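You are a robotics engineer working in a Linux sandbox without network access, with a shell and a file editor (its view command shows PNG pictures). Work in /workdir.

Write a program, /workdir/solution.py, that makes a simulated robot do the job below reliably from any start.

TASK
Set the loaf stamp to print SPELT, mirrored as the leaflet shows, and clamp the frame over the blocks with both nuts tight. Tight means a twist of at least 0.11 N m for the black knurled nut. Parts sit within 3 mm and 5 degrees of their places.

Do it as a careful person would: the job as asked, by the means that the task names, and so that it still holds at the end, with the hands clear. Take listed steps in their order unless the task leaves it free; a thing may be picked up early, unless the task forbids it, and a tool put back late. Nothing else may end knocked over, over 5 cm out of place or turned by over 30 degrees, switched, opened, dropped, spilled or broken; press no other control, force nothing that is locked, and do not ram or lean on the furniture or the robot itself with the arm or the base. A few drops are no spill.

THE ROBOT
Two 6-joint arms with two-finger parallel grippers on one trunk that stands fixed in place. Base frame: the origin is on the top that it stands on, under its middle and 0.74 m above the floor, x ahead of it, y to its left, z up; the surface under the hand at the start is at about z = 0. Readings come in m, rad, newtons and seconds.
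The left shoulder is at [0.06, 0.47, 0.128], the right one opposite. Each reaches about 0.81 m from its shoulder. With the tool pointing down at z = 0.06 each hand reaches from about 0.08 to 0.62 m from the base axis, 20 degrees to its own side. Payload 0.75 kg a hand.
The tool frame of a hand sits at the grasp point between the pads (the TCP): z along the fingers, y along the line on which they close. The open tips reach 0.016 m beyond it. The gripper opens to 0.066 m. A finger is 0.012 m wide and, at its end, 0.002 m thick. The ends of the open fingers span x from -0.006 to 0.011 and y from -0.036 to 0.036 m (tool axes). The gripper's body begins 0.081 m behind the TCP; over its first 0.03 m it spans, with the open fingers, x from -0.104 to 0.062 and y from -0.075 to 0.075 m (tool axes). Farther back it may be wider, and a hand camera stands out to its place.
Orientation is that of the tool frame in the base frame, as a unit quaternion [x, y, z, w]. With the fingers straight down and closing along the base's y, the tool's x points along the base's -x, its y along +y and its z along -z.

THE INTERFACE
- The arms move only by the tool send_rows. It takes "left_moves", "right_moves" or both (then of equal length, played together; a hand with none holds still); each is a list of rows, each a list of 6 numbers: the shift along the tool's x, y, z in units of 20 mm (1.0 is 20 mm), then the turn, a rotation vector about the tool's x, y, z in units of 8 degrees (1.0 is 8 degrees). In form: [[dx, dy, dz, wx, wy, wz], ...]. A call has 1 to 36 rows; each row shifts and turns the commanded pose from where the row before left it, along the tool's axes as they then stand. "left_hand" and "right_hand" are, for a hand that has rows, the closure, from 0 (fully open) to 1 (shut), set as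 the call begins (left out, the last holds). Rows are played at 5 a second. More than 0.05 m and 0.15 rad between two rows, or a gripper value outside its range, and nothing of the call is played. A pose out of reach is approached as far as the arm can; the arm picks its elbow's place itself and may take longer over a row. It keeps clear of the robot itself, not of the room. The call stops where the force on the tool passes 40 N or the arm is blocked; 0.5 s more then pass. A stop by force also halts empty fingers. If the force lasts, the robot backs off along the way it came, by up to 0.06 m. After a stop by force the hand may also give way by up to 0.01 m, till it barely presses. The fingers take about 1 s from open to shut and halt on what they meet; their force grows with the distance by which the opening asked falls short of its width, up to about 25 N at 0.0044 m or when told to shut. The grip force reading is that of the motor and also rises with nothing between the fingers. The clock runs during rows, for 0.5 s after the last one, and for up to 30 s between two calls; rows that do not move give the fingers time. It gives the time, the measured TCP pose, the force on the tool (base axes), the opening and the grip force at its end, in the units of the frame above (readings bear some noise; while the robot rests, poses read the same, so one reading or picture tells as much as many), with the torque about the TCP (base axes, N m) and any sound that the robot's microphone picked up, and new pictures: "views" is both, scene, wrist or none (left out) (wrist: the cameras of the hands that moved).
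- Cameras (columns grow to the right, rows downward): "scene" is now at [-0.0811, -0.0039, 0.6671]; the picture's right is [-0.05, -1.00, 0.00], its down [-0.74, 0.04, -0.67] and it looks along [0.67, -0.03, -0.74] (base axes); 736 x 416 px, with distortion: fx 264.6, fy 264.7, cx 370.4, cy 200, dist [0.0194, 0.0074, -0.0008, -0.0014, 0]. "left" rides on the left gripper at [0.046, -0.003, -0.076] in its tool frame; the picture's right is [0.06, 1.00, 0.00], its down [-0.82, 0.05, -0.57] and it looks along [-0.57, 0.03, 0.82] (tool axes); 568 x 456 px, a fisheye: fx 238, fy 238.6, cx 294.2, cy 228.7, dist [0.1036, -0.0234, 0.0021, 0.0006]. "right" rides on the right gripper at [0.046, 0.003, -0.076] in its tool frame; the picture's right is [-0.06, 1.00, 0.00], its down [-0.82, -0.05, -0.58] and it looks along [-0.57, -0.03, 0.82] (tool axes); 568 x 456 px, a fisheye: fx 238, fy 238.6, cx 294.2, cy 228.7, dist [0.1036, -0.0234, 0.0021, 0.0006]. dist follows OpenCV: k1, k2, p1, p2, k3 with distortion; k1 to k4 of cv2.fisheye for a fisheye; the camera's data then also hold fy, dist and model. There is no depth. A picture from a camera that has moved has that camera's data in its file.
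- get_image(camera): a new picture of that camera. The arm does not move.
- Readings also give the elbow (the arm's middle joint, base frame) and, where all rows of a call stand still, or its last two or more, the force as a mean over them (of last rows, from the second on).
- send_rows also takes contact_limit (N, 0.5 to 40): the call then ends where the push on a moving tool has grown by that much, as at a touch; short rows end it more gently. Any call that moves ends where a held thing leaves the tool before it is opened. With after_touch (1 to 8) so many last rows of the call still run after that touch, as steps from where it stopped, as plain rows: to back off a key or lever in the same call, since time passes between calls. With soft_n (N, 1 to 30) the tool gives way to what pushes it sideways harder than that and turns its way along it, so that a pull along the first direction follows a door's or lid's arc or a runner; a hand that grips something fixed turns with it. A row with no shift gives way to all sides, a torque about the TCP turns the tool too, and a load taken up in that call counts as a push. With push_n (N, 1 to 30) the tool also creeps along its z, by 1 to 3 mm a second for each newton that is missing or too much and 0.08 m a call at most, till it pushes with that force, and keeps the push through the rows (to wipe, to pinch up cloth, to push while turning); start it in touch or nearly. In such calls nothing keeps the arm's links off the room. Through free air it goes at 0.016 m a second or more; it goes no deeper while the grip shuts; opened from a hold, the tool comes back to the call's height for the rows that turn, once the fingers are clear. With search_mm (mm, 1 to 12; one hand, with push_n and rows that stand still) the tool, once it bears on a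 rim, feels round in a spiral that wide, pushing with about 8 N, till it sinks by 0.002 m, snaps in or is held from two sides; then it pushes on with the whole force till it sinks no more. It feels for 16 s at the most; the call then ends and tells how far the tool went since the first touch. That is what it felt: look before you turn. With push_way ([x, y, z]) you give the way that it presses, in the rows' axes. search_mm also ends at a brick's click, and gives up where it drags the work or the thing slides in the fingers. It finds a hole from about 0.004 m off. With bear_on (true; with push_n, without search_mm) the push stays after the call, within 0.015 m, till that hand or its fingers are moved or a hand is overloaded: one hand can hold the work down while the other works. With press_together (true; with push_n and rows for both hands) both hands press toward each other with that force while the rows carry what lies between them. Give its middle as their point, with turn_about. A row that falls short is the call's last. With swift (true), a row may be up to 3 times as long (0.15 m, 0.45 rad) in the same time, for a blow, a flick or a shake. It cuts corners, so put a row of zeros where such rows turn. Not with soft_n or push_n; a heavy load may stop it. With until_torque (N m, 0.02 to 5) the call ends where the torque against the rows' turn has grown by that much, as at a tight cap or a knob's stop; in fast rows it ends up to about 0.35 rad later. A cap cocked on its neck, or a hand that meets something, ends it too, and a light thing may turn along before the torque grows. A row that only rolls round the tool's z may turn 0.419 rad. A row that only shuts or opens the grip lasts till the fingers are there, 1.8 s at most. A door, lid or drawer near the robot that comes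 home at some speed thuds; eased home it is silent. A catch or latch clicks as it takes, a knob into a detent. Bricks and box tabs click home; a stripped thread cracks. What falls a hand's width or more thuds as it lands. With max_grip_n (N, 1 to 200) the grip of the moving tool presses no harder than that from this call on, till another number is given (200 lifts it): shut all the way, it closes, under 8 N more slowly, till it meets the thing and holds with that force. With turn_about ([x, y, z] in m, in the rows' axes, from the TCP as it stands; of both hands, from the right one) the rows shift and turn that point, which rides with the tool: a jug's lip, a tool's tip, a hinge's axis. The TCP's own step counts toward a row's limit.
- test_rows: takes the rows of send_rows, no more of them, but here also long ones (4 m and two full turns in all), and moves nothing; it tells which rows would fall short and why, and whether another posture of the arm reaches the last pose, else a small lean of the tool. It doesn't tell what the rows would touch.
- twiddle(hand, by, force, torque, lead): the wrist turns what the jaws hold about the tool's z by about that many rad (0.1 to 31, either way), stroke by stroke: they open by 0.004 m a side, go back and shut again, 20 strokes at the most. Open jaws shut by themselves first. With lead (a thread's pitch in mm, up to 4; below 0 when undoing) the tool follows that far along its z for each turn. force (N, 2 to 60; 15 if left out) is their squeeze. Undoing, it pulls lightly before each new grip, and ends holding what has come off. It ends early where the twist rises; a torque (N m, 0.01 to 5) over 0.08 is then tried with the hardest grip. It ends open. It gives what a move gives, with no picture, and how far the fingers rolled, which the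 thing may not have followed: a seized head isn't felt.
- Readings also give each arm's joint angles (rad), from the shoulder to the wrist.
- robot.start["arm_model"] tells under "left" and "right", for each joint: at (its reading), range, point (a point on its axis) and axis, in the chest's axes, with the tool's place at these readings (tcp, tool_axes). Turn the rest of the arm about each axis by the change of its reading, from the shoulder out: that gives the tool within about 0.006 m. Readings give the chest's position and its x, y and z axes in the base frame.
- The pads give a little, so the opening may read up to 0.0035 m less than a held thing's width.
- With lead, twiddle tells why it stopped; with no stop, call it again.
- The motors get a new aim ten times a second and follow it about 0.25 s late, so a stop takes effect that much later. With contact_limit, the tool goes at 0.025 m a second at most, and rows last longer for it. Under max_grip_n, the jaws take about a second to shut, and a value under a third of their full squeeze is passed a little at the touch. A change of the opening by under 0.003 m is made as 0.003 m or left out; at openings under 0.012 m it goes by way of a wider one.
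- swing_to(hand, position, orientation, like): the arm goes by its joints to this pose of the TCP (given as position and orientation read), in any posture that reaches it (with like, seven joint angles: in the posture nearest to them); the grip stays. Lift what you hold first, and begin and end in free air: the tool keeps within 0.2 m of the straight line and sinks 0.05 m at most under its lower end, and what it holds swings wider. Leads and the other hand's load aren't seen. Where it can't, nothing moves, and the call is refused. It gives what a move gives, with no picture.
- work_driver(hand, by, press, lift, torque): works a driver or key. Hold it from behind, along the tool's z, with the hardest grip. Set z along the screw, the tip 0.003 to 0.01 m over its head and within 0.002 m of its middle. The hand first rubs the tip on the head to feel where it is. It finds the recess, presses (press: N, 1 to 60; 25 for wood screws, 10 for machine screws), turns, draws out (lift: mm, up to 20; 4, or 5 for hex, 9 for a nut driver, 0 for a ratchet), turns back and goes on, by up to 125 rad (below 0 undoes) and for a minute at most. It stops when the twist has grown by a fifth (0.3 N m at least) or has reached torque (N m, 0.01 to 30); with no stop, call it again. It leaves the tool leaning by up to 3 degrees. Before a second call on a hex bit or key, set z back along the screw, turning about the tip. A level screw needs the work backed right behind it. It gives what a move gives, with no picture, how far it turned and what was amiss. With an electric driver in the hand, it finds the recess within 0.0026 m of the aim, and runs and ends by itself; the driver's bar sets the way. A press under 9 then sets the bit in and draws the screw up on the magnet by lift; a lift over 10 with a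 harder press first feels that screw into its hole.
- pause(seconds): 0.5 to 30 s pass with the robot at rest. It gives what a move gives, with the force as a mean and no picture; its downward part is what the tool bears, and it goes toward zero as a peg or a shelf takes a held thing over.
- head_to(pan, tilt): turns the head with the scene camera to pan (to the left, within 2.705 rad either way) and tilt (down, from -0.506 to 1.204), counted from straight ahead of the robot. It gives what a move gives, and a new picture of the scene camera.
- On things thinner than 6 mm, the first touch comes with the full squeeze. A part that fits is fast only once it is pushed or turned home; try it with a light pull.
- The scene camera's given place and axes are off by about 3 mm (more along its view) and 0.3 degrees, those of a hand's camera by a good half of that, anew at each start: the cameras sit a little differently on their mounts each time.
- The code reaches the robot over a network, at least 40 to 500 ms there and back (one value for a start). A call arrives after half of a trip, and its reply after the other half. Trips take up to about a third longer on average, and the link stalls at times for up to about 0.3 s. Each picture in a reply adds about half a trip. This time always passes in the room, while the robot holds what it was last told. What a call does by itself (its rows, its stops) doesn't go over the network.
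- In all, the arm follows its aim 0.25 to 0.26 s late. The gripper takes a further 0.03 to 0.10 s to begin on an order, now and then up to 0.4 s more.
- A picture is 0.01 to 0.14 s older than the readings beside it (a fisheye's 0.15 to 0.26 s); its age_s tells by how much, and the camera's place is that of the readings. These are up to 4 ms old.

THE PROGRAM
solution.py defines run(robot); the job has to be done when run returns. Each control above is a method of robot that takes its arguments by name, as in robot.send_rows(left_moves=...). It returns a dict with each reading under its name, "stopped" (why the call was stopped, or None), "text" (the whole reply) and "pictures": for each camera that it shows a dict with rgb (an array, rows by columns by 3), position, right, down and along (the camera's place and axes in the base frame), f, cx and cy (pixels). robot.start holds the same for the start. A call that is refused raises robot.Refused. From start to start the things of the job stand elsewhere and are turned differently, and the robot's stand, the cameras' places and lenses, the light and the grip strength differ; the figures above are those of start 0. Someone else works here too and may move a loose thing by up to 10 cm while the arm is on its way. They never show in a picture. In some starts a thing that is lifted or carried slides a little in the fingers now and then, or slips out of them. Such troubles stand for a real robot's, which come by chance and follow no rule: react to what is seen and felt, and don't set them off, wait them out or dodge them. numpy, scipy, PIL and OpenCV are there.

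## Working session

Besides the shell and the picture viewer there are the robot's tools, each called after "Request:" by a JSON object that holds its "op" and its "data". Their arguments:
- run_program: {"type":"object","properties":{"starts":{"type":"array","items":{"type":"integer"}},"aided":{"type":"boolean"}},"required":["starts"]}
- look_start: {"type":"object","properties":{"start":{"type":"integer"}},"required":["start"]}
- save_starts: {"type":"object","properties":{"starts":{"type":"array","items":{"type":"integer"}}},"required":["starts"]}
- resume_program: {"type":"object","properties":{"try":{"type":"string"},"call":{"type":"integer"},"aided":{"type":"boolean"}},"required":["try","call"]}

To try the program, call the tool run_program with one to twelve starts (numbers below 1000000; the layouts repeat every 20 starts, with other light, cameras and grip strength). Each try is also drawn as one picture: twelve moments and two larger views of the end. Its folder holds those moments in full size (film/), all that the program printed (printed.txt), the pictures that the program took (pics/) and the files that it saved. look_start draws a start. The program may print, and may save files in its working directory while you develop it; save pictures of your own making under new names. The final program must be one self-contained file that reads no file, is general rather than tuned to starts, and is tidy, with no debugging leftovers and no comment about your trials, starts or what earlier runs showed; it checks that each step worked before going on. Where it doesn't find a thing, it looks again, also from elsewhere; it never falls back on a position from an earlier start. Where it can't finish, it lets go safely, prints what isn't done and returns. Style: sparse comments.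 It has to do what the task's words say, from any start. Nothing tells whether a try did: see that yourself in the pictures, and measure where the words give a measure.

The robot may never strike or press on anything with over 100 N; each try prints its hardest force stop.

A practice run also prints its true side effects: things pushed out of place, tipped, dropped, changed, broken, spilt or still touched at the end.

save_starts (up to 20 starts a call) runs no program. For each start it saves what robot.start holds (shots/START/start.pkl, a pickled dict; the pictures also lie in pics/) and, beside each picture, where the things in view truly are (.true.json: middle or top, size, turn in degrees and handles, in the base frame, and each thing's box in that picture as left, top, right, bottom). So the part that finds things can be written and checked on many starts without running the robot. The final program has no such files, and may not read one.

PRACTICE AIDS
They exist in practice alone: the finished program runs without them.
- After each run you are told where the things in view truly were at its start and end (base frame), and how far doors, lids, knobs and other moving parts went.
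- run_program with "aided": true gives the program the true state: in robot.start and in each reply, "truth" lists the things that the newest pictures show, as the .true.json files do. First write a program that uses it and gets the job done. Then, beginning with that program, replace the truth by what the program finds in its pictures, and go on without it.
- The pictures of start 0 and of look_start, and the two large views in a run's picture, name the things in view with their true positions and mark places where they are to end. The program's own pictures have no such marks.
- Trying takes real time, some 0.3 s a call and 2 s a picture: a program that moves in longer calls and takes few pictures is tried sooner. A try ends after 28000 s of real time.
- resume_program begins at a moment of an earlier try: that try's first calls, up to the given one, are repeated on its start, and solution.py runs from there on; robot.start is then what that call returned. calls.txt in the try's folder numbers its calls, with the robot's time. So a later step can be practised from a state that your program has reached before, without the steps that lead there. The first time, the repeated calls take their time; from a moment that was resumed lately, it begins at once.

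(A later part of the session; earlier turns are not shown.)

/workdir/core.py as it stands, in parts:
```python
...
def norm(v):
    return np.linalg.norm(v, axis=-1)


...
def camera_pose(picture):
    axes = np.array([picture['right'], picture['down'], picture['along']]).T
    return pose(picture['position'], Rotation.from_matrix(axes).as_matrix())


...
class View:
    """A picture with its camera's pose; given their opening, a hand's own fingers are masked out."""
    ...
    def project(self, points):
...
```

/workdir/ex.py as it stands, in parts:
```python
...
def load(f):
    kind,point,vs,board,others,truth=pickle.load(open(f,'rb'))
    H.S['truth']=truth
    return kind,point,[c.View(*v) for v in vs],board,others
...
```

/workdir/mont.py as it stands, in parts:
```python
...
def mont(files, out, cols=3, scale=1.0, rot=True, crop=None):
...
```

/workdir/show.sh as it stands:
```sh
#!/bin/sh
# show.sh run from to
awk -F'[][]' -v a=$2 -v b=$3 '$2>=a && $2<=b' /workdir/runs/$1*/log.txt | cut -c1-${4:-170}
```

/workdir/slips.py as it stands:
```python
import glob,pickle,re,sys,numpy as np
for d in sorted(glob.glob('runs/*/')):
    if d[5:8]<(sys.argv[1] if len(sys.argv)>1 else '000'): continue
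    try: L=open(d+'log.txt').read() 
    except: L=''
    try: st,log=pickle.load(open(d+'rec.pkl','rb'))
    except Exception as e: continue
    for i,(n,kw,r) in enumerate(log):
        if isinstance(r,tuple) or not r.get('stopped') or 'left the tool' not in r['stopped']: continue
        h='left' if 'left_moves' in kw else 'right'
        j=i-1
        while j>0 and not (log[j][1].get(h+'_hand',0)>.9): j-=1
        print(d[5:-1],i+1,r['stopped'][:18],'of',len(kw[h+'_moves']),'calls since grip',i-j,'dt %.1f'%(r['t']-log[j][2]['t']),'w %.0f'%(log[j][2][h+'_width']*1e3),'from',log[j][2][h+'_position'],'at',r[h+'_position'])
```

```bash
cd /workdir && ./show.sh 035_start30 470 1200 200 | grep -v "stroke" | head -80; echo; ./show.sh 035_start30 470 1200 200 | grep stroke | awk 'NR%6==0' | head -50; tail -20 runs/035_start30/printed.txt | cut -c1-250; cat harness.py | head -150
```

```text
[598] PRINT the nut does not get tight
[603]   stock 0.94 507 [0.7 0.4 0.5][-0.1 -0.1 -0.1] walnut sta d[ 3.9 -3.1  0.5] yaw 0.0 tilt 0.2/0
[603]   stock 0.93 507 [0.  0.  0.5][-0.1 -0.1  0. ] walnut sta d[ 3.9 -3.1  0.5] yaw 0.0 tilt 0.2/0
[603]   see nut None 0.70  True black knur d[ 3.4 -3.2 -1.9] yaw 33.0 tilt 0.2/180
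[603]   SEATED ('nut', -1) [ 0.4  0.1 -1.6][-0.  0.  0.]
[770] PRINT the nut does not get tight
[775]   stock 0.95 507 [1.1 0.1 0.2][-0.  -0.2  0. ] walnut sta d[ 4.  -4.2  0.2] yaw 0.0 tilt 0.2/0
[775]   stock 0.95 507 [0.  0.  0.2][-0.  -0.2  0. ] walnut sta d[ 4.  -4.2  0.2] yaw 0.0 tilt 0.2/0
[775]   see nut None 0.74  True black knur d[ 4.2 -4.2 -2.7] yaw 88.0 tilt 0.2/180
[775]   SEATED ('nut', -1) [ 0.3  0.1 -2. ][0. 0. 0.]
[907] PRINT the nut does not get tight
[912]   stock 0.95 421 [-0.9 -0.5 -0.3][-0.3 -0.1  0.1] walnut sta d[ 3.5 -2.2 -0.3] yaw 0.1 tilt 0.4/0
[912]   stock 0.95 421 [-0.   0.  -0.3][-0.3 -0.1 -0. ] walnut sta d[ 3.5 -2.2 -0.3] yaw 0.1 tilt 0.4/0
[912]   see nut None 0.48  False black knur d[ 3.7 -2.2 -1.2] yaw -23.9 tilt 0.4/180
[912]   SEATED ('nut', -1) None
[913]   stock 0.92 452 [ 0.7  1.  -0.9][0.1 0.4 0.1] walnut sta d[ 4.5 -2.9 -0.9] yaw 0.3 tilt 0.4/0
[913]   see nut None 1.00  True black knur d[ 4.4 -3.3 -0.3] yaw -23.7 tilt 0.4/180
[913]   SEATED ('nut', -1) [ 0.5 -0.   0.3][-0.  0. -0.]
[1070] PRINT the nut does not get tight
[1075]   stock 0.95 494 [ 0.6 -0.6  0.1][-0.3 -0.1 -0.1] walnut sta d[ 2.8 -2.8  0.1] yaw 0.1 tilt 0.3/0
[1075]   stock 0.95 494 [ 0.  -0.   0.1][-0.3 -0.1  0. ] walnut sta d[ 2.8 -2.8  0.1] yaw 0.1 tilt 0.3/0
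[1075]   see nut None 0.74  True black knur d[ 3.2 -2.9 -1.8] yaw 30.1 tilt 0.3/180
[1075]   SEATED ('nut', -1) [-0.6  0.  -1.2][ 0. -0.  0.]
[1101] Traceback (most recent call last):

[488]   stroke [-0.2  1.3 -1.1][-0.3  0.1 34.7] w 25.9 T -0.02 
[506]   stroke [-1.2  0.1 -1.6][-0.2 -0.1 34.8] w 25.9 T 0.05 
[526]   stroke [-1.1  0.7 -1.2][-0.3 -0.1 34.4] w 25.9 T 0.05 
[544]   stroke [-1.5  0.7 -1.3][-0.4 -0.3 34.9] w 25.7 T 0.05 
[566]   stroke [-0.6  0.7 -1.1][-0.3 -0.1 34.4] w 25.5 T 0.03 
[586]   stroke [-0.3  0.7 -0.8][-0.1 -0.  34.5] w 25.3 T -0.04 
[610]   stroke [-0.9  0.4 -1.4][-0.1 -0.1 35. ] w 25.1 T -0.02 
[630]   stroke [-0.7  0.1 -1.4][-0.1 -0.  35. ] w 25.1 T 0.03 
[649]   stroke [-0.4  0.2 -1.5][-0.1  0.  34.8] w 25.1 T 0.03 
[665]   stroke [-0.4  0.7 -1.2][ 0.  -0.1 34.9] w 25.1 T 0.05 
[684]   stroke [-1.2  0.4 -2.7][-0.2 -0.2 34.9] w 25.4 T -0.02 
[704]   stroke [-0.7  0.6 -1.1][-0.3 -0.2 34.8] w 25.7 T -0.02 
[723]   stroke [-0.8 -0.2 -1.2][-0.2 -0.1 35.4] w 25.9 T -0.03 
[738]   stroke [-1.1 -0.1 -1.6][-0.3 -0.1 35.3] w 25.6 T 0.01 
[754]   stroke [-0.5  0.1 -1.3][-0.2 -0.1 35. ] w 25.9 T 0.04 
[785]   stroke [-0.  -0.   0.3][-0.2 -0.2 34.5] w 25.9 T -0.01 
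[797]   stroke [ 0.  -0.3 -2.1][-0.3 -0.1 34.7] w 25.9 T 0.03 
[812]   stroke [-0.2 -0.4 -0.5][-0.  -0.1 34.4] w 25.7 T 0.04 
[824]   stroke [-0.8 -0.5 -2. ][-0.2 -0.3 35.1] w 25.6 T -0.01 
[838]   stroke [ 0.1 -0.6 -0.4][ 0.1 -0.1 34.7] w 25.6 T 0.0 
[850]   stroke [ 0.3 -0.2 -1.6][-0.3 -0.1 35. ] w 25.9 T 0.02 
[867]   stroke [ 1.1  0.1 -2. ][-0.2 -0.1 34.8] w 25.9 T 0.04 
[881]   stroke [-0.4 -0.  -1.8][-0.2 -0.1 35.2] w 25.9 T -0.02 
[893]   stroke [ 0.2  0.  -2.3][-0.3 -0.2 34.9] w 25.9 T 0.0 
[907]   stroke [ 0.3  0.6 -0.8][-0.   0.1 35.2] w 25.9 T 0.0 
[935]   stroke [-1.2  0.3 -2.7][-0.3  0.  35.4] w 25.9 T 0.01 
[950]   stroke [-1.4 -0.2 -1.9][-0.3  0.1 35. ] w 25.9 T 0.02 
[970]   stroke [-0.6 -0.1 -2.5][-0.1  0.1 34.7] w 25.9 T 0.0 
[988]   stroke [-1.   0.8 -1.2][-0.1 -0.  34.8] w 25.9 T -0.06 
[1005]   stroke [ 0.   0.  -1.7][-0.2  0.2 34.9] w 25.7 T 0.02 
[1021]   stroke [-0.6  0.1 -1.3][-0.1  0.1 34.9] w 25.7 T 0.05 
[1034]   stroke [-0.2  0.2 -2.1][-0.1  0.1 35.3] w 25.2 T 0.0 
[1053]   stroke [-1.1 -0.2 -1.7][-0.2  0.  34.9] w 25.2 T -0.03 
[1068]   stroke [-0.4  0.3 -1.2][-0.2 -0.  34.6] w 25.1 T 0.03 
[1092]   stroke [-0.7 -0.4 -0.8][-0.3  0.  35. ] w 25.2 T 0.03 
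the right arm stopped: injected drop
the nut is not where it was
the left arm stopped: injected drop
the nut does not get tight
the nut does not get tight
the nut does not get tight
the nut does not get tight
orkdir/core.py", line 887, in play
    self.note(self.robot.send_rows(**{self.hand + '_moves': rows}, **options))
              ~~~~~~~~~~~~~~~~~~~~^^^^^^^^^^^^^^^^^^^^^^^^^^^^^^^^^^^^^^^^^^^
  File "/workdir/harness.py", line 31, in call
    if S['n']>S.get('limit',1100): raise RuntimeError('call limit')
                                   ^^^^^^^^^^^^^^^^^^^^^^^^^^^^^^^^
RuntimeError: call limit

calls 1101 t 2797.0 cpu 115 10:29 9:43 8:55 7:71 6:86 5:102 4:144 3:170 2:210 1:368
[177] INJECT drop frame row 7 of 16 [0.3 [177] INJECT drop frame row 7 of 16 [0.3929, 0.0674, 0.1228] [([0.44, 0.048, 0.016], -91.0, 0)]
[219] INJECT drop nut row 2 of 7 [0.3703 4] [([0.366, 0.06, 0.038], -90.0, 0), ([0.493, -0.294, 0.019], 129.0, 0), ([0.375, -0.056, 0.066], -91.0, 69)]
[255] INJECT drop nut row 1 of 5 [0.3472 5] [([0.355, 0.074, 0.038], -93.0, 0), ([0.349, -0.041, 0.064], 125.0, 0), ([0.439, 0.327, 0.026], -85.0, 90)]
[385] INJECT drop nut row 1 of 6 [0.2588 ] [([0.355, 0.074, 0.038], -93.0, 0), ([0.349, -0.042, 0.058], 104.0, 0), ([0.248, 0.01, 0.019], -135.0, 180)]
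import sys, pickle, time, traceback, os, copy
import numpy as np, cv2
import core as c
np.set_printoptions(precision=1,suppress=True,linewidth=200)
S=dict(n=0,truth={},moves=[],quiet=set())
def inject(robot,name,kw):
    job=S.get('job')
    if not job or name!='send_rows' or not S.get('faults'): return
    for arm in job.arms:
        rows=kw.get(arm.hand+'_moves')
        if not rows or not arm.held or arm.hand+'_hand' in kw or np.abs(np.array(rows)[:,:3]).sum()<1: continue
        for f in S['faults']:
            if f['what']=='drop' and f['name'] in (arm.held.glyph,arm.held.kind) and not f.get('done'):
                f['calls']-=1
                if f['calls']>0: continue
                f['done']=True; k=int(f['at']*max(len(rows)-5,0))+1; h=arm.hand
                robot.send_rows(**{h+'_moves':rows[:k]})
                robot.send_rows(**{h+'_moves':(rows[k:k+2]+[[0]*6]*2)[:3],h+'_hand':max(0,1-(arm.width+.008)/.066)})
                r=robot.send_rows(**{h+'_moves':[[0]*6]*5,h+'_hand':1.0},views='wrist'); r['stopped']='injected drop'
                P('INJECT drop',f['name'],'row',k,'of',len(rows),r[h+'_position'],[(t['centre'],t['yaw'],t['tilt']) for t in r.get('truth',[]) if {'block':'letter-'+str(arm.held.glyph).lower() if arm.held.glyph!='ear' else 'ear'}.get(arm.held.kind,arm.held.kind) in t['name']])
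                return r
class Rec:
    def __init__(s,robot):
        s._r=robot; s.start=robot.start; s.Refused=robot.Refused; s.log=[]; s._truth(robot.start)
    def _truth(s,r):
        if r.get('truth'):
            for nm in {t['name'] for t in r['truth']}: S['truth'][nm]=[t for t in r['truth'] if t['name']==nm]
    def __getattr__(s,name):
        def call(**kw):
            S['n']+=1
            if S['n']>S.get('limit',1100): raise RuntimeError('call limit')
            try: r=inject(s._r,name,kw) or getattr(s._r,name)(**kw)
            except s.Refused as e:
                s.log.append((name,kw,('refused',str(e)))); raise
            s.log.append((name,kw,r)); s._truth(r); S['t']=r.get('t'); return r
        return call
class Replay:
    class Refused(Exception): pass
    def __init__(s,f): s.start,s.log=pickle.load(open(f,'rb')); s.i=0
    def __getattr__(s,name):
        def call(**kw):
            if s.i>=len(s.log): raise SystemExit('end of log')
            n,k,r=s.log[s.i]; s.i+=1
            if n!=name: raise SystemExit('diverged at %d: %s vs %s'%(s.i,n,name))
            if isinstance(r,tuple): raise s.Refused(r[1])
            return r
        return call
OUT=[]
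def P(*a):
    line='[%d] '%S['n']+' '.join(str(x) for x in a); OUT.append(line)
def vs_truth(t,job=None):
    key={'block':'block','nut':'nut','frame':'frame','stock':'stock'}[t.kind]
    T=[x for nm,l in S['truth'].items() if key in nm for x in l]
    if not T: return ''
    m=c.apply(t.pose,c.EZ*{'block':.0187,'nut':.0065,'frame':.004,'stock':.026-c.STOCK_HEIGHT}[t.kind])
    x=min(T,key=lambda x:np.linalg.norm(x['centre']-m))
    return '%s d%s yaw %.1f tilt %.1f/%s'%(x['name'][:10],(m-x['centre'])*1e3,(c.yaw_of(t.pose)/c.DEG-x['yaw']+90)%180-90,c.tilt_of(t.pose)/c.DEG,x['tilt'])
def tw(m): t=c.twist(m); return '%s%s'%(t[:3]*1e3,t[3:]/c.DEG)
def overlay(view,things,name):
    k=2; im=cv2.resize((255*(view.picture['rgb']/255.)**.7).astype(np.uint8),None,fx=k,fy=k,interpolation=cv2.INTER_CUBIC)[...,::-1].copy()
    for t,oth in things:
        f=view.find_edges(t,2,oth)
        if not len(f): continue
        uv=view.project(c.apply(t.pose,f[:,:3])); e=((f[:,3:5]-uv)*f[:,5:7]).sum(1)
        for p,ee,w in zip((uv+.5)*k-.5,e,f[:,8]): cv2.circle(im,(int(p[0]*16),int(p[1]*16)),20,(0,255,0) if abs(ee)<.9 and w>.3 else (0,0,255),-1,cv2.LINE_AA,4)
    os.makedirs('ov',exist_ok=True); cv2.imwrite('ov/%03d_%s.jpg'%(S['n'],name),cv2.rotate(im,cv2.ROTATE_180))
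def oth(job,t): return job.occluders(t)
def dbg(what,*a):
    if what=='move':
        arm,q,way,free=a; S['moves'].append((S['n'],arm.hand,q,arm.q,way,free,arm.bias.copy(),arm.drag.copy(),(arm.tool()[:3,3]-arm.tool(q)[:3,3])*1e3,arm.held.kind if arm.held else None))
    elif what=='learn':
        arm,m=a; P('learn',arm.hand,arm.errors*1e3,'max misfit %.1f'%abs(m).max())
    elif what=='stock':
        job,view,st,share,n=a; P('  stock %.2f %d'%(share,n),tw(c.inv(job.stock.pose)@st.pose),vs_truth(st))
        if S.get('ov') or share<.6: overlay(view,[(st,oth(job,st))],'stock')
    elif what=='stray':
        views,t,score,share,ink=a
        if share>.6: P('    hyp votes %.2f share %.2f ink %.2f'%(score,share,ink),vs_truth(t))
    elif what=='examined':
        job,kind,point,views,t=a; P('  EXAMINED',kind,(point*1e3).round(),len(views),(t.glyph,vs_truth(t)) if t else None)
        os.makedirs('ex',exist_ok=True); pickle.dump((kind,point,[(v.picture,v.camera,v.tool,job.arm_at(point).width) for v in views],job.board,job.things(job.board),copy.deepcopy(S['truth'])),open('ex/%03d.pkl'%S['n'],'wb'))
    elif what=='side':
        job,view,start,t,st=a; P('  SIDE',c.shows_end(view,t),tw(c.inv(start.pose)@t.pose),vs_truth(t),vs_truth(st)); overlay(view,[(t,[]),(st,oth(job,st)+[t])],'side')
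    elif what=='nutdown':
        job,view,t,share,nut=a; P('  NUTDOWN %.2f'%share,tw(c.inv(nut.pose)@t.pose),vs_truth(t))
    elif what=='see':
        job,view,t,share,good=a; P('  see',t.kind,t.glyph,'%.2f'%share,'like %.2f'%c.likeness(view,t) if t.glyph else '',good,vs_truth(t))
        if S.get('ov') or not good: overlay(view,[(t,oth(job,t))],'see')
    elif what=='grip':
        job,arm,t,tool=a
        for f in S.get('faults',[]):
            if f.get('done')=='armed': f['done']=True; job.stock.pose=job.stock.pose@f['by']; P('INJECT stock',tw(f['by']))
        P('  grip w %.1f'%(arm.width*1e3),'miss',arm.miss(tool)*1e3)
    elif what=='plan':
        job,t,arm,g,place,final=a; S['job']=job
        for f in S.get('faults',[]):
            if f['what']=='stock' and f['name'] in (t.glyph,t.kind) and final and not f.get('done'): f['done']='armed'
        P('PLAN',t.kind,t.glyph,'at',(t.pose[:3,3]*1e3).round(),arm.hand,'turn',g.turn,'lean',g.lean,'cost %.1f'%g.cost,'to',(place[:3,3]*1e3).round(),'final' if final else 'RELAY')
    elif what=='held':
        job,view,h,t,share=a; P('  held %.2f'%share,'like %.2f'%c.likeness(view,t) if t.glyph else '',tw(c.inv(h.pose)@t.pose),vs_truth(t))
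        if S.get('ov') or share<.6: overlay(view,[(t,oth(job,t))],'held')
    elif what=='hover':
        job,arm,tool=a; P('  hover',tw(c.inv(tool@arm.held.pose)@arm.tool()@arm.held.pose),'F',arm.reply[arm.hand+'_contact_force'])
    elif what=='seated':
        job,k,seen,place=a; P('  SEATED',k,tw(c.inv(place)@seen.pose) if seen else None)
    elif what=='stroke':
        job,arm,tool=a; r=arm.reply; P('  stroke',tw(c.inv(tool)@arm.tool()),'w %.1f'%(arm.width*1e3),'T',arm.torque(),(r['stopped'] or '')[:90])
    elif what=='survey':
        for t in a[0].loose: P('found',t.kind,t.glyph,'%.2f'%getattr(t,'score',0),vs_truth(t))
    elif what=='checkpoint':
        job,name=a; r=job.robot; job.robot=None
        for x in job.arms: x.robot=None
        os.makedirs('ck',exist_ok=True); pickle.dump(job,open('ck/%s.pkl'%name,'wb')); job.robot=r
        for x in job.arms: x.robot=r
        P('checkpoint',name); S.setdefault('marks',[]).append((name,S['n']))
    else: P(what,*a)
c.dbg=dbg
c.print=lambda *a:(P('PRINT',*a),print(*a))
def restore(f,robot):
    job=pickle.load(open(f,'rb')); job.robot=robot
    for x in job.arms: x.robot=robot; x.note(robot.start)
    return job
def drive(robot,fn=None,ov=False):
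    if isinstance(robot,Replay): S['faults']=[]
    rec=Rec(robot); t0=time.process_time(); S['ov']=ov
    try: (fn or c.run)(rec)
    except Exception: P(traceback.format_exc()); print(traceback.format_exc()[-400:])
    finally:
        open('log.txt','w').write('\n'.join(OUT)+'\n'); pickle.dump(S['moves'],open('moves.pkl','wb'))
        if not isinstance(robot,Replay): pickle.dump((robot.start,rec.log),open('rec.pkl','wb'))
        print('calls',S['n'],'t',S.get('t'),'cpu %.0f'%(time.process_time()-t0),' '.join('%s:%d'%m for m in S.get('marks',[])))
if __name__=='__main__':
    r=Replay(os.path.abspath(sys.argv[1])+'/rec.pkl'); os.makedirs('/workdir/replay',exist_ok=True); os.chdir('/workdir/replay'); drive(r,ov=len(sys.argv)>2)
```

View /workdir/runs/035_start30/film.png

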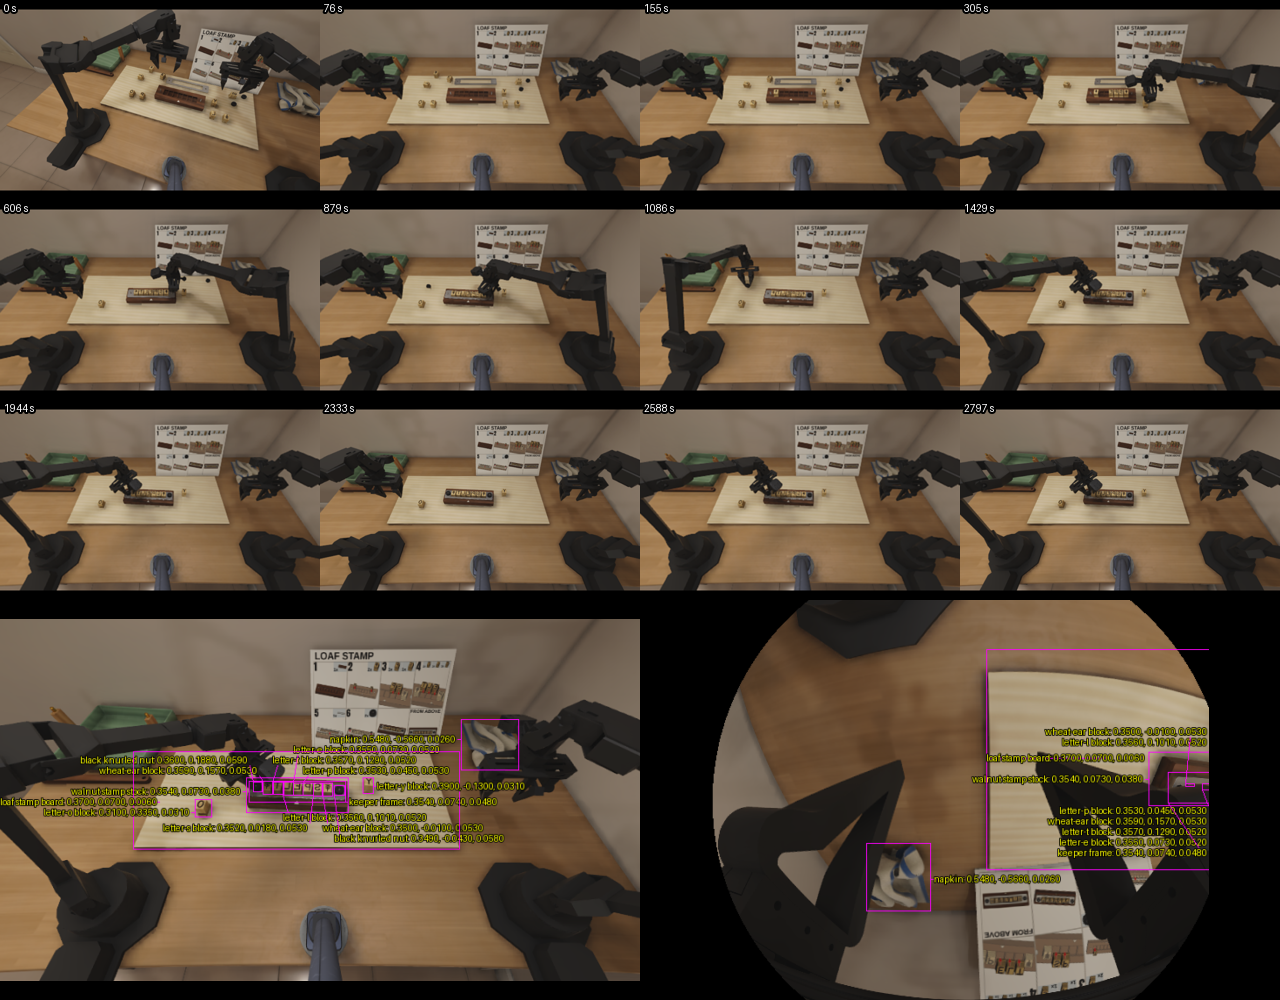

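```bash
cd /workdir && ls runs/035_start30/pics | tr '\n' ' ' | cut -c1-3000; echo; python3 slips.py | tail -40 | cut -c1-200; cat mont.py
```

```text
000_left.json 000_left.png 000_right.json 000_right.png 000_scene.json 000_scene.png 006_scene.json 006_scene.png 007_left.json 007_left.png 008_left.json 008_left.png 010_left.json 010_left.png 011_left.json 011_left.png 013_left.json 013_left.png 015_left.json 015_left.png 016_left.json 016_left.png 018_left.json 018_left.png 021_right.json 021_right.png 022_right.json 022_right.png 024_right.json 024_right.png 025_right.json 025_right.png 027_right.json 027_right.png 029_right.json 029_right.png 030_right.json 030_right.png 032_right.json 032_right.png 035_left.json 035_left.png 038_right.json 038_right.png 040_right.json 040_right.png 041_right.json 041_right.png 043_right.json 043_right.png 046_left.json 046_left.png 051_left.json 051_left.png 056_left.json 056_left.png 061_left.json 061_left.png 064_right.json 064_right.png 069_right.json 069_right.png 072_right.json 072_right.png 077_right.json 077_right.png 078_right.json 078_right.png 084_right.json 084_right.png 085_right.json 085_right.png 096_right.json 096_right.png 098_left.json 098_left.png 105_left.json 105_left.png 108_left.json 108_left.png 113_left.json 113_left.png 1151_scene.json 1151_scene.png 1152_left.json 1152_left.png 115_left.json 115_left.png 120_left.json 120_left.png 123_left.json 123_left.png 132_left.json 132_left.png 134_right.json 134_right.png 146_left.json 146_left.png 155_left.json 155_left.png 158_left.json 158_left.png 168_left.json 168_left.png 170_left.json 170_left.png 179_left.json 179_left.png 180_left.json 180_left.png 188_left.json 188_left.png 190_left.json 190_left.png 199_left.json 199_left.png 201_left.json 201_left.png 207_left.json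 207_left.png 208_left.json 208_left.png 209_left.json 209_left.png 217_left.json 217_left.png 219_left.json 219_left.png 220_left.json 220_left.png 221_left.json 221_left.png 223_left.json 223_left.png 224_left.json 224_left.png 225_left.json 225_left.png 234_left.json 234_left.png 240_left.json 240_left.png 242_left.json 242_left.png 243_right.json 243_right.png 244_right.json 244_right.png 254_left.json 254_left.png 256_right.json 256_right.png 262_right.json 262_right.png 265_right.json 265_right.png 270_right.json 270_right.png 271_right.json 271_right.png 272_right.json 272_right.png 273_right.json 273_right.png 274_right.json 274_right.png 277_right.json 277_right.png 280_scene.json 280_scene.png 281_right.json 281_right.png 282_right.json 282_right.png 283_right.json 283_right.png 284_right.json 284_right.png 285_right.json 285_right.png 286_right.json 286_right.png 287_right.json 287_right.png 288_right.json 288_right.png 290_right.json 290_right.png 291_right.json 291_right.png 292_right.json 292_right.png 294_left.json 294_left.png 296_right.json 296_right.png 302_right.json 302_right.png 304_right.json 304_right.png 307_right.json 307_right.png 314_scene.json 314_scene.png 315_right.json 315_right.png 316_right.json 316_right.png 425_right.json 425_right.png 427_left.json 427_left.png 430_left.json 430_left

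016_start3 84 stopped in row 13  of 13 calls since grip 3 dt 7.3 w 26 from [0.3724, -0.0535, 0.0707] at [0.3716, -0.055, 0.0711]
021_start1 150 stopped in row 16  of 35 calls since grip 1 dt 4.5 w 54 from [0.4794, 0.0717, 0.0347] at [0.428, 0.0714, 0.1238]
023_start4 160 stopped in row 5 ( of 5 calls since grip 12 dt 23.3 w 53 from [0.4874, 0.0404, 0.0384] at [0.3657, 0.0672, 0.1045]
028_start16 126 stopped in row 5 ( of 16 calls since grip 1 dt 1.7 w 53 from [0.4853, 0.0926, 0.027] at [0.4858, 0.092, 0.0996]
028_start3 143 stopped in row 5 ( of 16 calls since grip 1 dt 2.2 w 54 from [0.4899, 0.1291, 0.0287] at [0.4907, 0.1284, 0.121]
030_start10 160 stopped in row 6 ( of 16 calls since grip 1 dt 2.0 w 54 from [0.4923, 0.0527, 0.0355] at [0.4924, 0.0511, 0.1193]
030_start9 36 stopped in row 6 ( of 26 calls since grip 1 dt 2.4 w 29 from [0.4359, 0.2525, 0.0454] at [0.4304, 0.2454, 0.1222]
033_start1 177 stopped in row 19  of 20 calls since grip 1 dt 4.6 w 10 from [0.469, 0.0878, 0.0304] at [0.2693, 0.0204, 0.0411]
033_start14 149 stopped in row 5 ( of 17 calls since grip 1 dt 1.9 w 54 from [0.4931, 0.1455, 0.0276] at [0.4931, 0.1455, 0.1142]
import sys, cv2, numpy as np
def mont(files, out, cols=3, scale=1.0, rot=True, crop=None):
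    ims=[]
    for f in files:
        im=cv2.imread(f) if isinstance(f,str) else f
        if rot and (not isinstance(f,str) or 'scene' not in f): im=cv2.rotate(im,cv2.ROTATE_180)
        if crop: im=im[crop[1]:crop[3],crop[0]:crop[2]]
        im=cv2.resize(im,None,fx=scale,fy=scale,interpolation=cv2.INTER_CUBIC if scale>1 else cv2.INTER_AREA)
        if isinstance(f,str): cv2.putText(im,f.split('/')[-1][:-4],(4,14),0,0.5,(0,255,255),1)
        ims.append(im)
    h=max(i.shape[0] for i in ims); w=max(i.shape[1] for i in ims)
    rows=(len(ims)+cols-1)//cols
    M=np.zeros((rows*h,cols*w,3),np.uint8)
    for k,i in enumerate(ims): M[k//cols*h:k//cols*h+i.shape[0],k%cols*w:k%cols*w+i.shape[1]]=i
    cv2.imwrite(out,M)
if __name__=='__main__':
    mont(sys.argv[4:],sys.argv[1],int(sys.argv[2]),float(sys.argv[3]))Traceback (most recent call last):
  File "/workdir/slips.py", line 13, in <module>
    print(d[5:-1],i+1,r['stopped'][:18],'of',len(kw[h+'_moves']),'calls since grip',i-j,'dt %.1f'%(r['t']-log[j][2]['t']),'w %.0f'%(log[j][2][h+'_width']*1e3),'from',log[j][2][h+'_position'],'at',r[h+'_position'])
                                                 ~~^^^^^^^^^^^^
KeyError: 'right_moves'
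```

```bash
cd /workdir && cat src/b_parts.py
```

```text
# ---------------------------------------------------------------- the parts
# The stock's origin is the middle of its top, x along the row, y away from the triangle.
# The board's origin is on its top, that of every other part in the middle of its underside.

BOARD_TOP = 12 * MM
STOCK_HEIGHT = 32 * MM
PITCH = 28 * MM
POCKET_DEPTH = 10 * MM
STUD_X = 116 * MM
STUD_TOP = 20 * MM
BLOCK_TOP = 34 * MM
GLYPH_Z = 35.7 * MM
FRAME_TOP = 8 * MM
NUT_TOP = 13 * MM
NUT_RADIUS = 12.9 * MM

# Pockets in the leaflet's order, counted from the middle of the row.
SETTING = [(-3, 'ear'), (3, 'ear'), (2, 'S'), (1, 'P'), (0, 'E'), (-1, 'L'), (-2, 'T')]

# Raised strokes in mm, as seen from above with the triangle nearest.
GLYPHS = {
    'ear': [[(0, -11.5), (0, 11.4)]] + [[(-5.8, y + 4.9), (0, y), (5.8, y + 4.9)] for y in (-6, -0.5, 5)],
    'S': [[(-5.8, 7.1), (-2.55, 9.55), (1.85, 9.75), (5.4, 7.65), (6.35, 4.3), (4.2, 1.2), (-4.2, -1.2),
           (-6.35, -4.3), (-5.4, -7.65), (-1.85, -9.75), (2.55, -9.55), (5.8, -7.1)]],
    'P': [[(6.1, -10), (6.1, 10), (-2, 10), (-5.1, 8.1), (-6.3, 4.6), (-5.6, 1.6), (-3, -0.7), (6.1, -1.2)]],
    'E': [[(-6.3, 10), (6, 10), (6, -10), (-6.3, -10)], [(6, 0.9), (-2.7, 0.9)]],
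    'L': [[(5.7, 9.9), (5.7, -9.9), (-6.2, -9.9)]],
    'T': [[(-7.3, 9.9), (7.3, 9.9)], [(0, 9.9), (0, -9.9)]],
    'O': [[(7 * np.sin(a), 10 * np.cos(a)) for a in np.arange(13) * np.pi / 6]],
    'Y': [[(-6.9, 9.9), (0, 0), (6.9, 9.9)], [(0, 0), (0, -9.9)]],
}
STROKES = {name: np.array([pair for line in lines for pair in zip(line, line[1:])]) * MM
           for name, lines in GLYPHS.items()}

BOXES = {
    'board': [box(420, 170, -12, 0)],
    'leaflet': [box(212, 3, 0, 306)],
    'stock': [box(140, 45, -32, 0), box(3, 3, 0, 20, at=116), box(3, 3, 0, 20, at=-116)],
    'block': [box(11.85, 14.85, 11, 33.7), box(11.85, 19, 1.5, 11), box(10.5, 17.5, 0, 1.5)],
    'frame': [box(133, 5.6, 0, 8) + [EY * y * MM, EY * 0] for y in (-21.4, 21.4)]
             + [box(17.7, 27, 0, 8, at=x) for x in (-115.3, 115.3)],
    'nut': [box(12, 12, 0, 13)],
}
MIDDLES = {'block': EZ * 18 * MM, 'frame': EZ * FRAME_TOP / 2, 'nut': EZ * NUT_TOP / 2}

# What rises across an edge: brightness, the look of metal, or any colour either way.
BRIGHT, METAL, ANY = range(3)


def stroke_radius(glyph):
    return (1.15 if glyph == 'ear' else 1.6) * MM


def stroke_distance(glyph, xy):
    """Distance of points from the raised strokes of a glyph, below zero within them."""
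    a, b = STROKES[glyph][:, 0], STROKES[glyph][:, 1]
    d = xy[..., None, :2] - a
    t = np.clip((d * (b - a)).sum(-1) / ((b - a) ** 2).sum(-1), 0, 1)
    return norm(d - t[..., None] * (b - a)).min(-1) - stroke_radius(glyph)


def edge_points(points, along, toward, channel, weight):
    """Rows of point, direction, side on which the channel is higher, channel and weight."""
    n = len(points)
    return np.c_[points, np.broadcast_to(along, (n, 3)), np.broadcast_to(toward, (n, 3)),
                 np.full(n, channel), np.full(n, weight)]


def edge(a, b, toward, step, channel=BRIGHT, weight=1.0):
    a, b = np.asarray(a, float), np.asarray(b, float)
    n = max(2, round(norm(b - a) / step))
    return edge_points(a + (b - a) * (np.arange(n)[:, None] + 0.5) / n, unit(b - a), toward, channel, weight)


def sides(x, y, z, trim, at=0.0):
    """The four sides of a level rectangle as their two ends and outward normal."""
    for normal, along, out, length in ((EX, EY, x, y), (-EX, EY, x, y), (EY, EX, y, x), (-EY, EX, y, x)):
        middle = normal * out + [at, 0, z]
        yield middle - along * (length - trim), middle + along * (length - trim), normal


def ring(radius, z, count, at=0.0):
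    a = np.arange(count) * 2 * np.pi / count
    out = np.c_[np.cos(a), np.sin(a), 0 * a]
    return out * radius + [at, 0, z], np.cross(EZ, out), out


def board_edges(eye, fine):
    return np.vstack([edge(a, b, -n, 12 * MM) for a, b, n in sides(0.42, 0.17, 0, 5 * MM)])


def stock_edges(eye, fine):
    rows = []
    for a, b, n in sides(0.14, 0.045, 0, 5 * MM):
        if (eye - a) @ n < 0:
            rows.append(edge(a, b, n, 4 * MM))
        elif fine:
            rows.append(edge(a, b, -n, 4 * MM, weight=0.3))
        if (eye - a) @ n > 0.01 and not fine:
            rows.append(edge(a - EZ * STOCK_HEIGHT, b - EZ * STOCK_HEIGHT, -EZ, 4 * MM, weight=0.5))
    if fine:
        corners = np.array([[-7.3, -42.2, 0], [7.3, -42.2, 0], [0, -31.8, 0]]) * MM
        for a, b in zip(corners, np.roll(corners, 1, 0)):
            rows.append(edge(0.85 * a + 0.15 * b, 0.15 * a + 0.85 * b, corners.mean(0) - (a + b) / 2, 1.2 * MM))
        for k in range(-3, 4):
            rows += [edge(a, b, n, 3 * MM) for a, b, n in sides(12.6 * MM, 19.6 * MM, 0, 2 * MM, k * PITCH)]
    return np.vstack(rows)


def frame_edges(eye, fine):
    rows = [edge(a, b, -n, 3 * MM, METAL) for a, b, n in sides(0.133, 0.027, FRAME_TOP, 7 * MM)]
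    rows += [edge(a, b, n, 3 * MM, METAL) for a, b, n in sides(97.6 * MM, 15.8 * MM, FRAME_TOP, 2 * MM)]
    if fine:
        rows += [edge_points(*ring(3.7 * MM, FRAME_TOP, 12, x), METAL, 1.0) for x in (-STUD_X, STUD_X)]
    return np.vstack(rows)


def nut_edges(eye, fine):
    rows = []
    for z, side in ((NUT_TOP, 1), (0, -1)):
        points, along, out = ring(NUT_RADIUS, z, 60)
        outline = (((eye - points) * out).sum(1) > 0) != ((eye[2] - z) * side > 0)
        rows.append(edge_points(points, along, out + EZ * side, BRIGHT, 1.0)[outline])
    return np.vstack(rows)


def glyph_edges(glyph, eye):
    rows, radius = [], stroke_radius(glyph)
    for a, b in STROKES[glyph]:
        line = edge(np.r_[a, GLYPH_Z], np.r_[b, GLYPH_Z], EZ, 1.2 * MM)
        along, ends = line[0, 3:6], np.c_[[a, b], [GLYPH_Z] * 2]
        sight = unit(eye - line[0, :3])
        across, ahead = unit(np.cross(along, sight)), unit(along - sight * (along @ sight))
        for points, way, out in ((line[:, :3], along, across), (line[:, :3], along, -across),
                                 (ends[:1], across, -ahead), (ends[1:], across, ahead)):
            rows.append(edge_points(points + out * radius, way, out, BRIGHT, 1.0))
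    e = np.vstack(rows)
    beyond = e[:, :3] + e[:, 6:9] * 1.2 * MM
    on_plane = beyond + (eye - beyond) * ((GLYPH_Z - beyond[:, 2]) / (eye[2] - beyond[:, 2]))[:, None]
    return e[stroke_distance(glyph, on_plane) > 0.9 * MM]


def block_edges(glyph, eye):
    rows = []

    def add(a, b, n, m):
        """The edge between the faces with the normals n and m; outlines count most."""
        facing = int((eye - a) @ n > 0) + int((eye - a) @ m > 0)
        if facing:
            rows.append(edge(a, b, n, 2 * MM, ANY, 0.6 if facing == 1 else 0.2))

    for (middle, half), lowest in zip(BOXES['block'], (False, True)):
        top, foot = middle[2] + half[2], middle[2] - half[2]
        for a, b, n in sides(half[0], half[1], top, 1.5 * MM):
            if not lowest or n[1]:
                add(a, b, n, EZ)
        if lowest:
            for a, b, n in sides(half[0], half[1], foot, 1.5 * MM):
                add(a, b, n, -EZ)
        for i, j in itertools.product((-1, 1), repeat=2):
            corner = np.array([i * half[0], j * half[1], 0])
            add(corner + EZ * (foot + MM), corner + EZ * (top - MM), EX * i, EY * j)
    e = np.vstack(rows)
    for b in BOXES['block'][:2]:
        e = e[~hidden(e[:, :3], eye, b, -0.2 * MM)]
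    if glyph and unit(eye - EZ * GLYPH_Z)[2] > 0.4:
        e = np.vstack([e, glyph_edges(glyph, eye)])
    return e


def hull_points(kind, out=-0.8 * MM):
    """Points along a part's edges, so far outside them."""
    if kind == 'nut':
        return np.vstack([ring(NUT_RADIUS + out, z, 20)[0] for z in (-out, NUT_TOP + out)])
    if kind == 'frame':
        return np.vstack([edge(a, b, n, 10 * MM)[:, :3] for z in (1.5 * MM, 6.5 * MM)
                          for x, y in ((0.132 + out, 0.026 + out), (0.0986 - out, 0.0168 - out))
                          for a, b, n in sides(x, y, z, 0)])
    steps = np.array([s for s in itertools.product((-1, 0, 1), repeat=3) if s.count(0) < 2])
    points = np.vstack([middle + steps * (half + out) for middle, half in BOXES['block'][:2]])
    return points[Thing('block', shift()).distance(points) > out - MM]


def resting(kind, turn):
    """The pose in which the part, turned so, rests on the level with its middle over the origin."""
    m = turn @ shift(*-MIDDLES[kind])
    return shift(z=0.8 * MM - apply(m, hull_points(kind))[:, 2].min()) @ m


class Thing:
    """A thing with its pose; parts are the things fitted to it, with their poses in its axes."""

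    def __init__(self, kind, place, glyph=None):
        self.kind, self.pose, self.glyph = kind, place, glyph
        self.parts, self.score = {}, 0.0

    def edges(self, eye, fine):
        if self.kind == 'block':
            return block_edges(self.glyph, eye)
        rows = [{'board': board_edges, 'stock': stock_edges, 'frame': frame_edges, 'nut': nut_edges}[self.kind](eye, fine)]
        for part in self.parts.values() if fine else ():
            local = apply(inv(part.pose), eye)
            if part.kind == 'frame' or part.glyph and unit(local - EZ * GLYPH_Z)[2] > 0.6:
                e = glyph_edges(part.glyph, local) if part.glyph else frame_edges(local, False)
                turn = part.pose[:3, :3].T
                rows.append(np.c_[apply(part.pose, e[:, :3]), e[:, 3:6] @ turn, e[:, 6:9] @ turn, e[:, 9], e[:, 10] * 0.2])
        return np.vstack(rows)

    def distance(self, points):
        local = apply(inv(self.pose), points)
        return np.min([box_distance(local, b) for b in BOXES[self.kind]], 0)

    def middle(self):
        return apply(self.pose, MIDDLES[self.kind])

    def at(self, place):
        moved = copy.copy(self)
        moved.pose = place
        return moved
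```

```bash
cd /workdir && cat > nutpics.py <<'E'
import pickle,sys,glob,numpy as np,cv2
import core as c
from mont import mont
st,log=pickle.load(open(glob.glob('runs/%s*/rec.pkl'%sys.argv[1])[0],'rb'))
ims=[]
for i,(n,kw,r) in enumerate(log):
    if isinstance(r,tuple) or not r['pictures'] or not (int(sys.argv[2])<=i+1<=int(sys.argv[3])): continue
    for h,p in r['pictures'].items():
        if h=='scene': continue
        v=c.View(p,c.camera_pose(p))
        for t in r.get('truth',[]):
            if 'nut' in t['name'] and np.linalg.norm(np.array(t['centre'])-p['position'])<.17:
                u=v.project(np.array([t['centre']]))[0].astype(int)
                if 60<u[0]<500 and 60<u[1]<390:
                    im=(255*(p['rgb'][u[1]-60:u[1]+60,u[0]-60:u[0]+60,::-1]/255.)**.5).astype(np.uint8)
                    im=cv2.resize(cv2.rotate(im,cv2.ROTATE_180),None,fx=2.2,fy=2.2,interpolation=cv2.INTER_CUBIC)
                    cv2.putText(im,'%d tilt %s'%(i+1,t['tilt']),(4,14),0,.5,(0,255,255),1); ims.append(im)
mont(ims[:24],'/tmp/m.png',6,1,False); print(len(ims))
E
python3 nutpics.py 035_start30 255 420
```

```text
16
```

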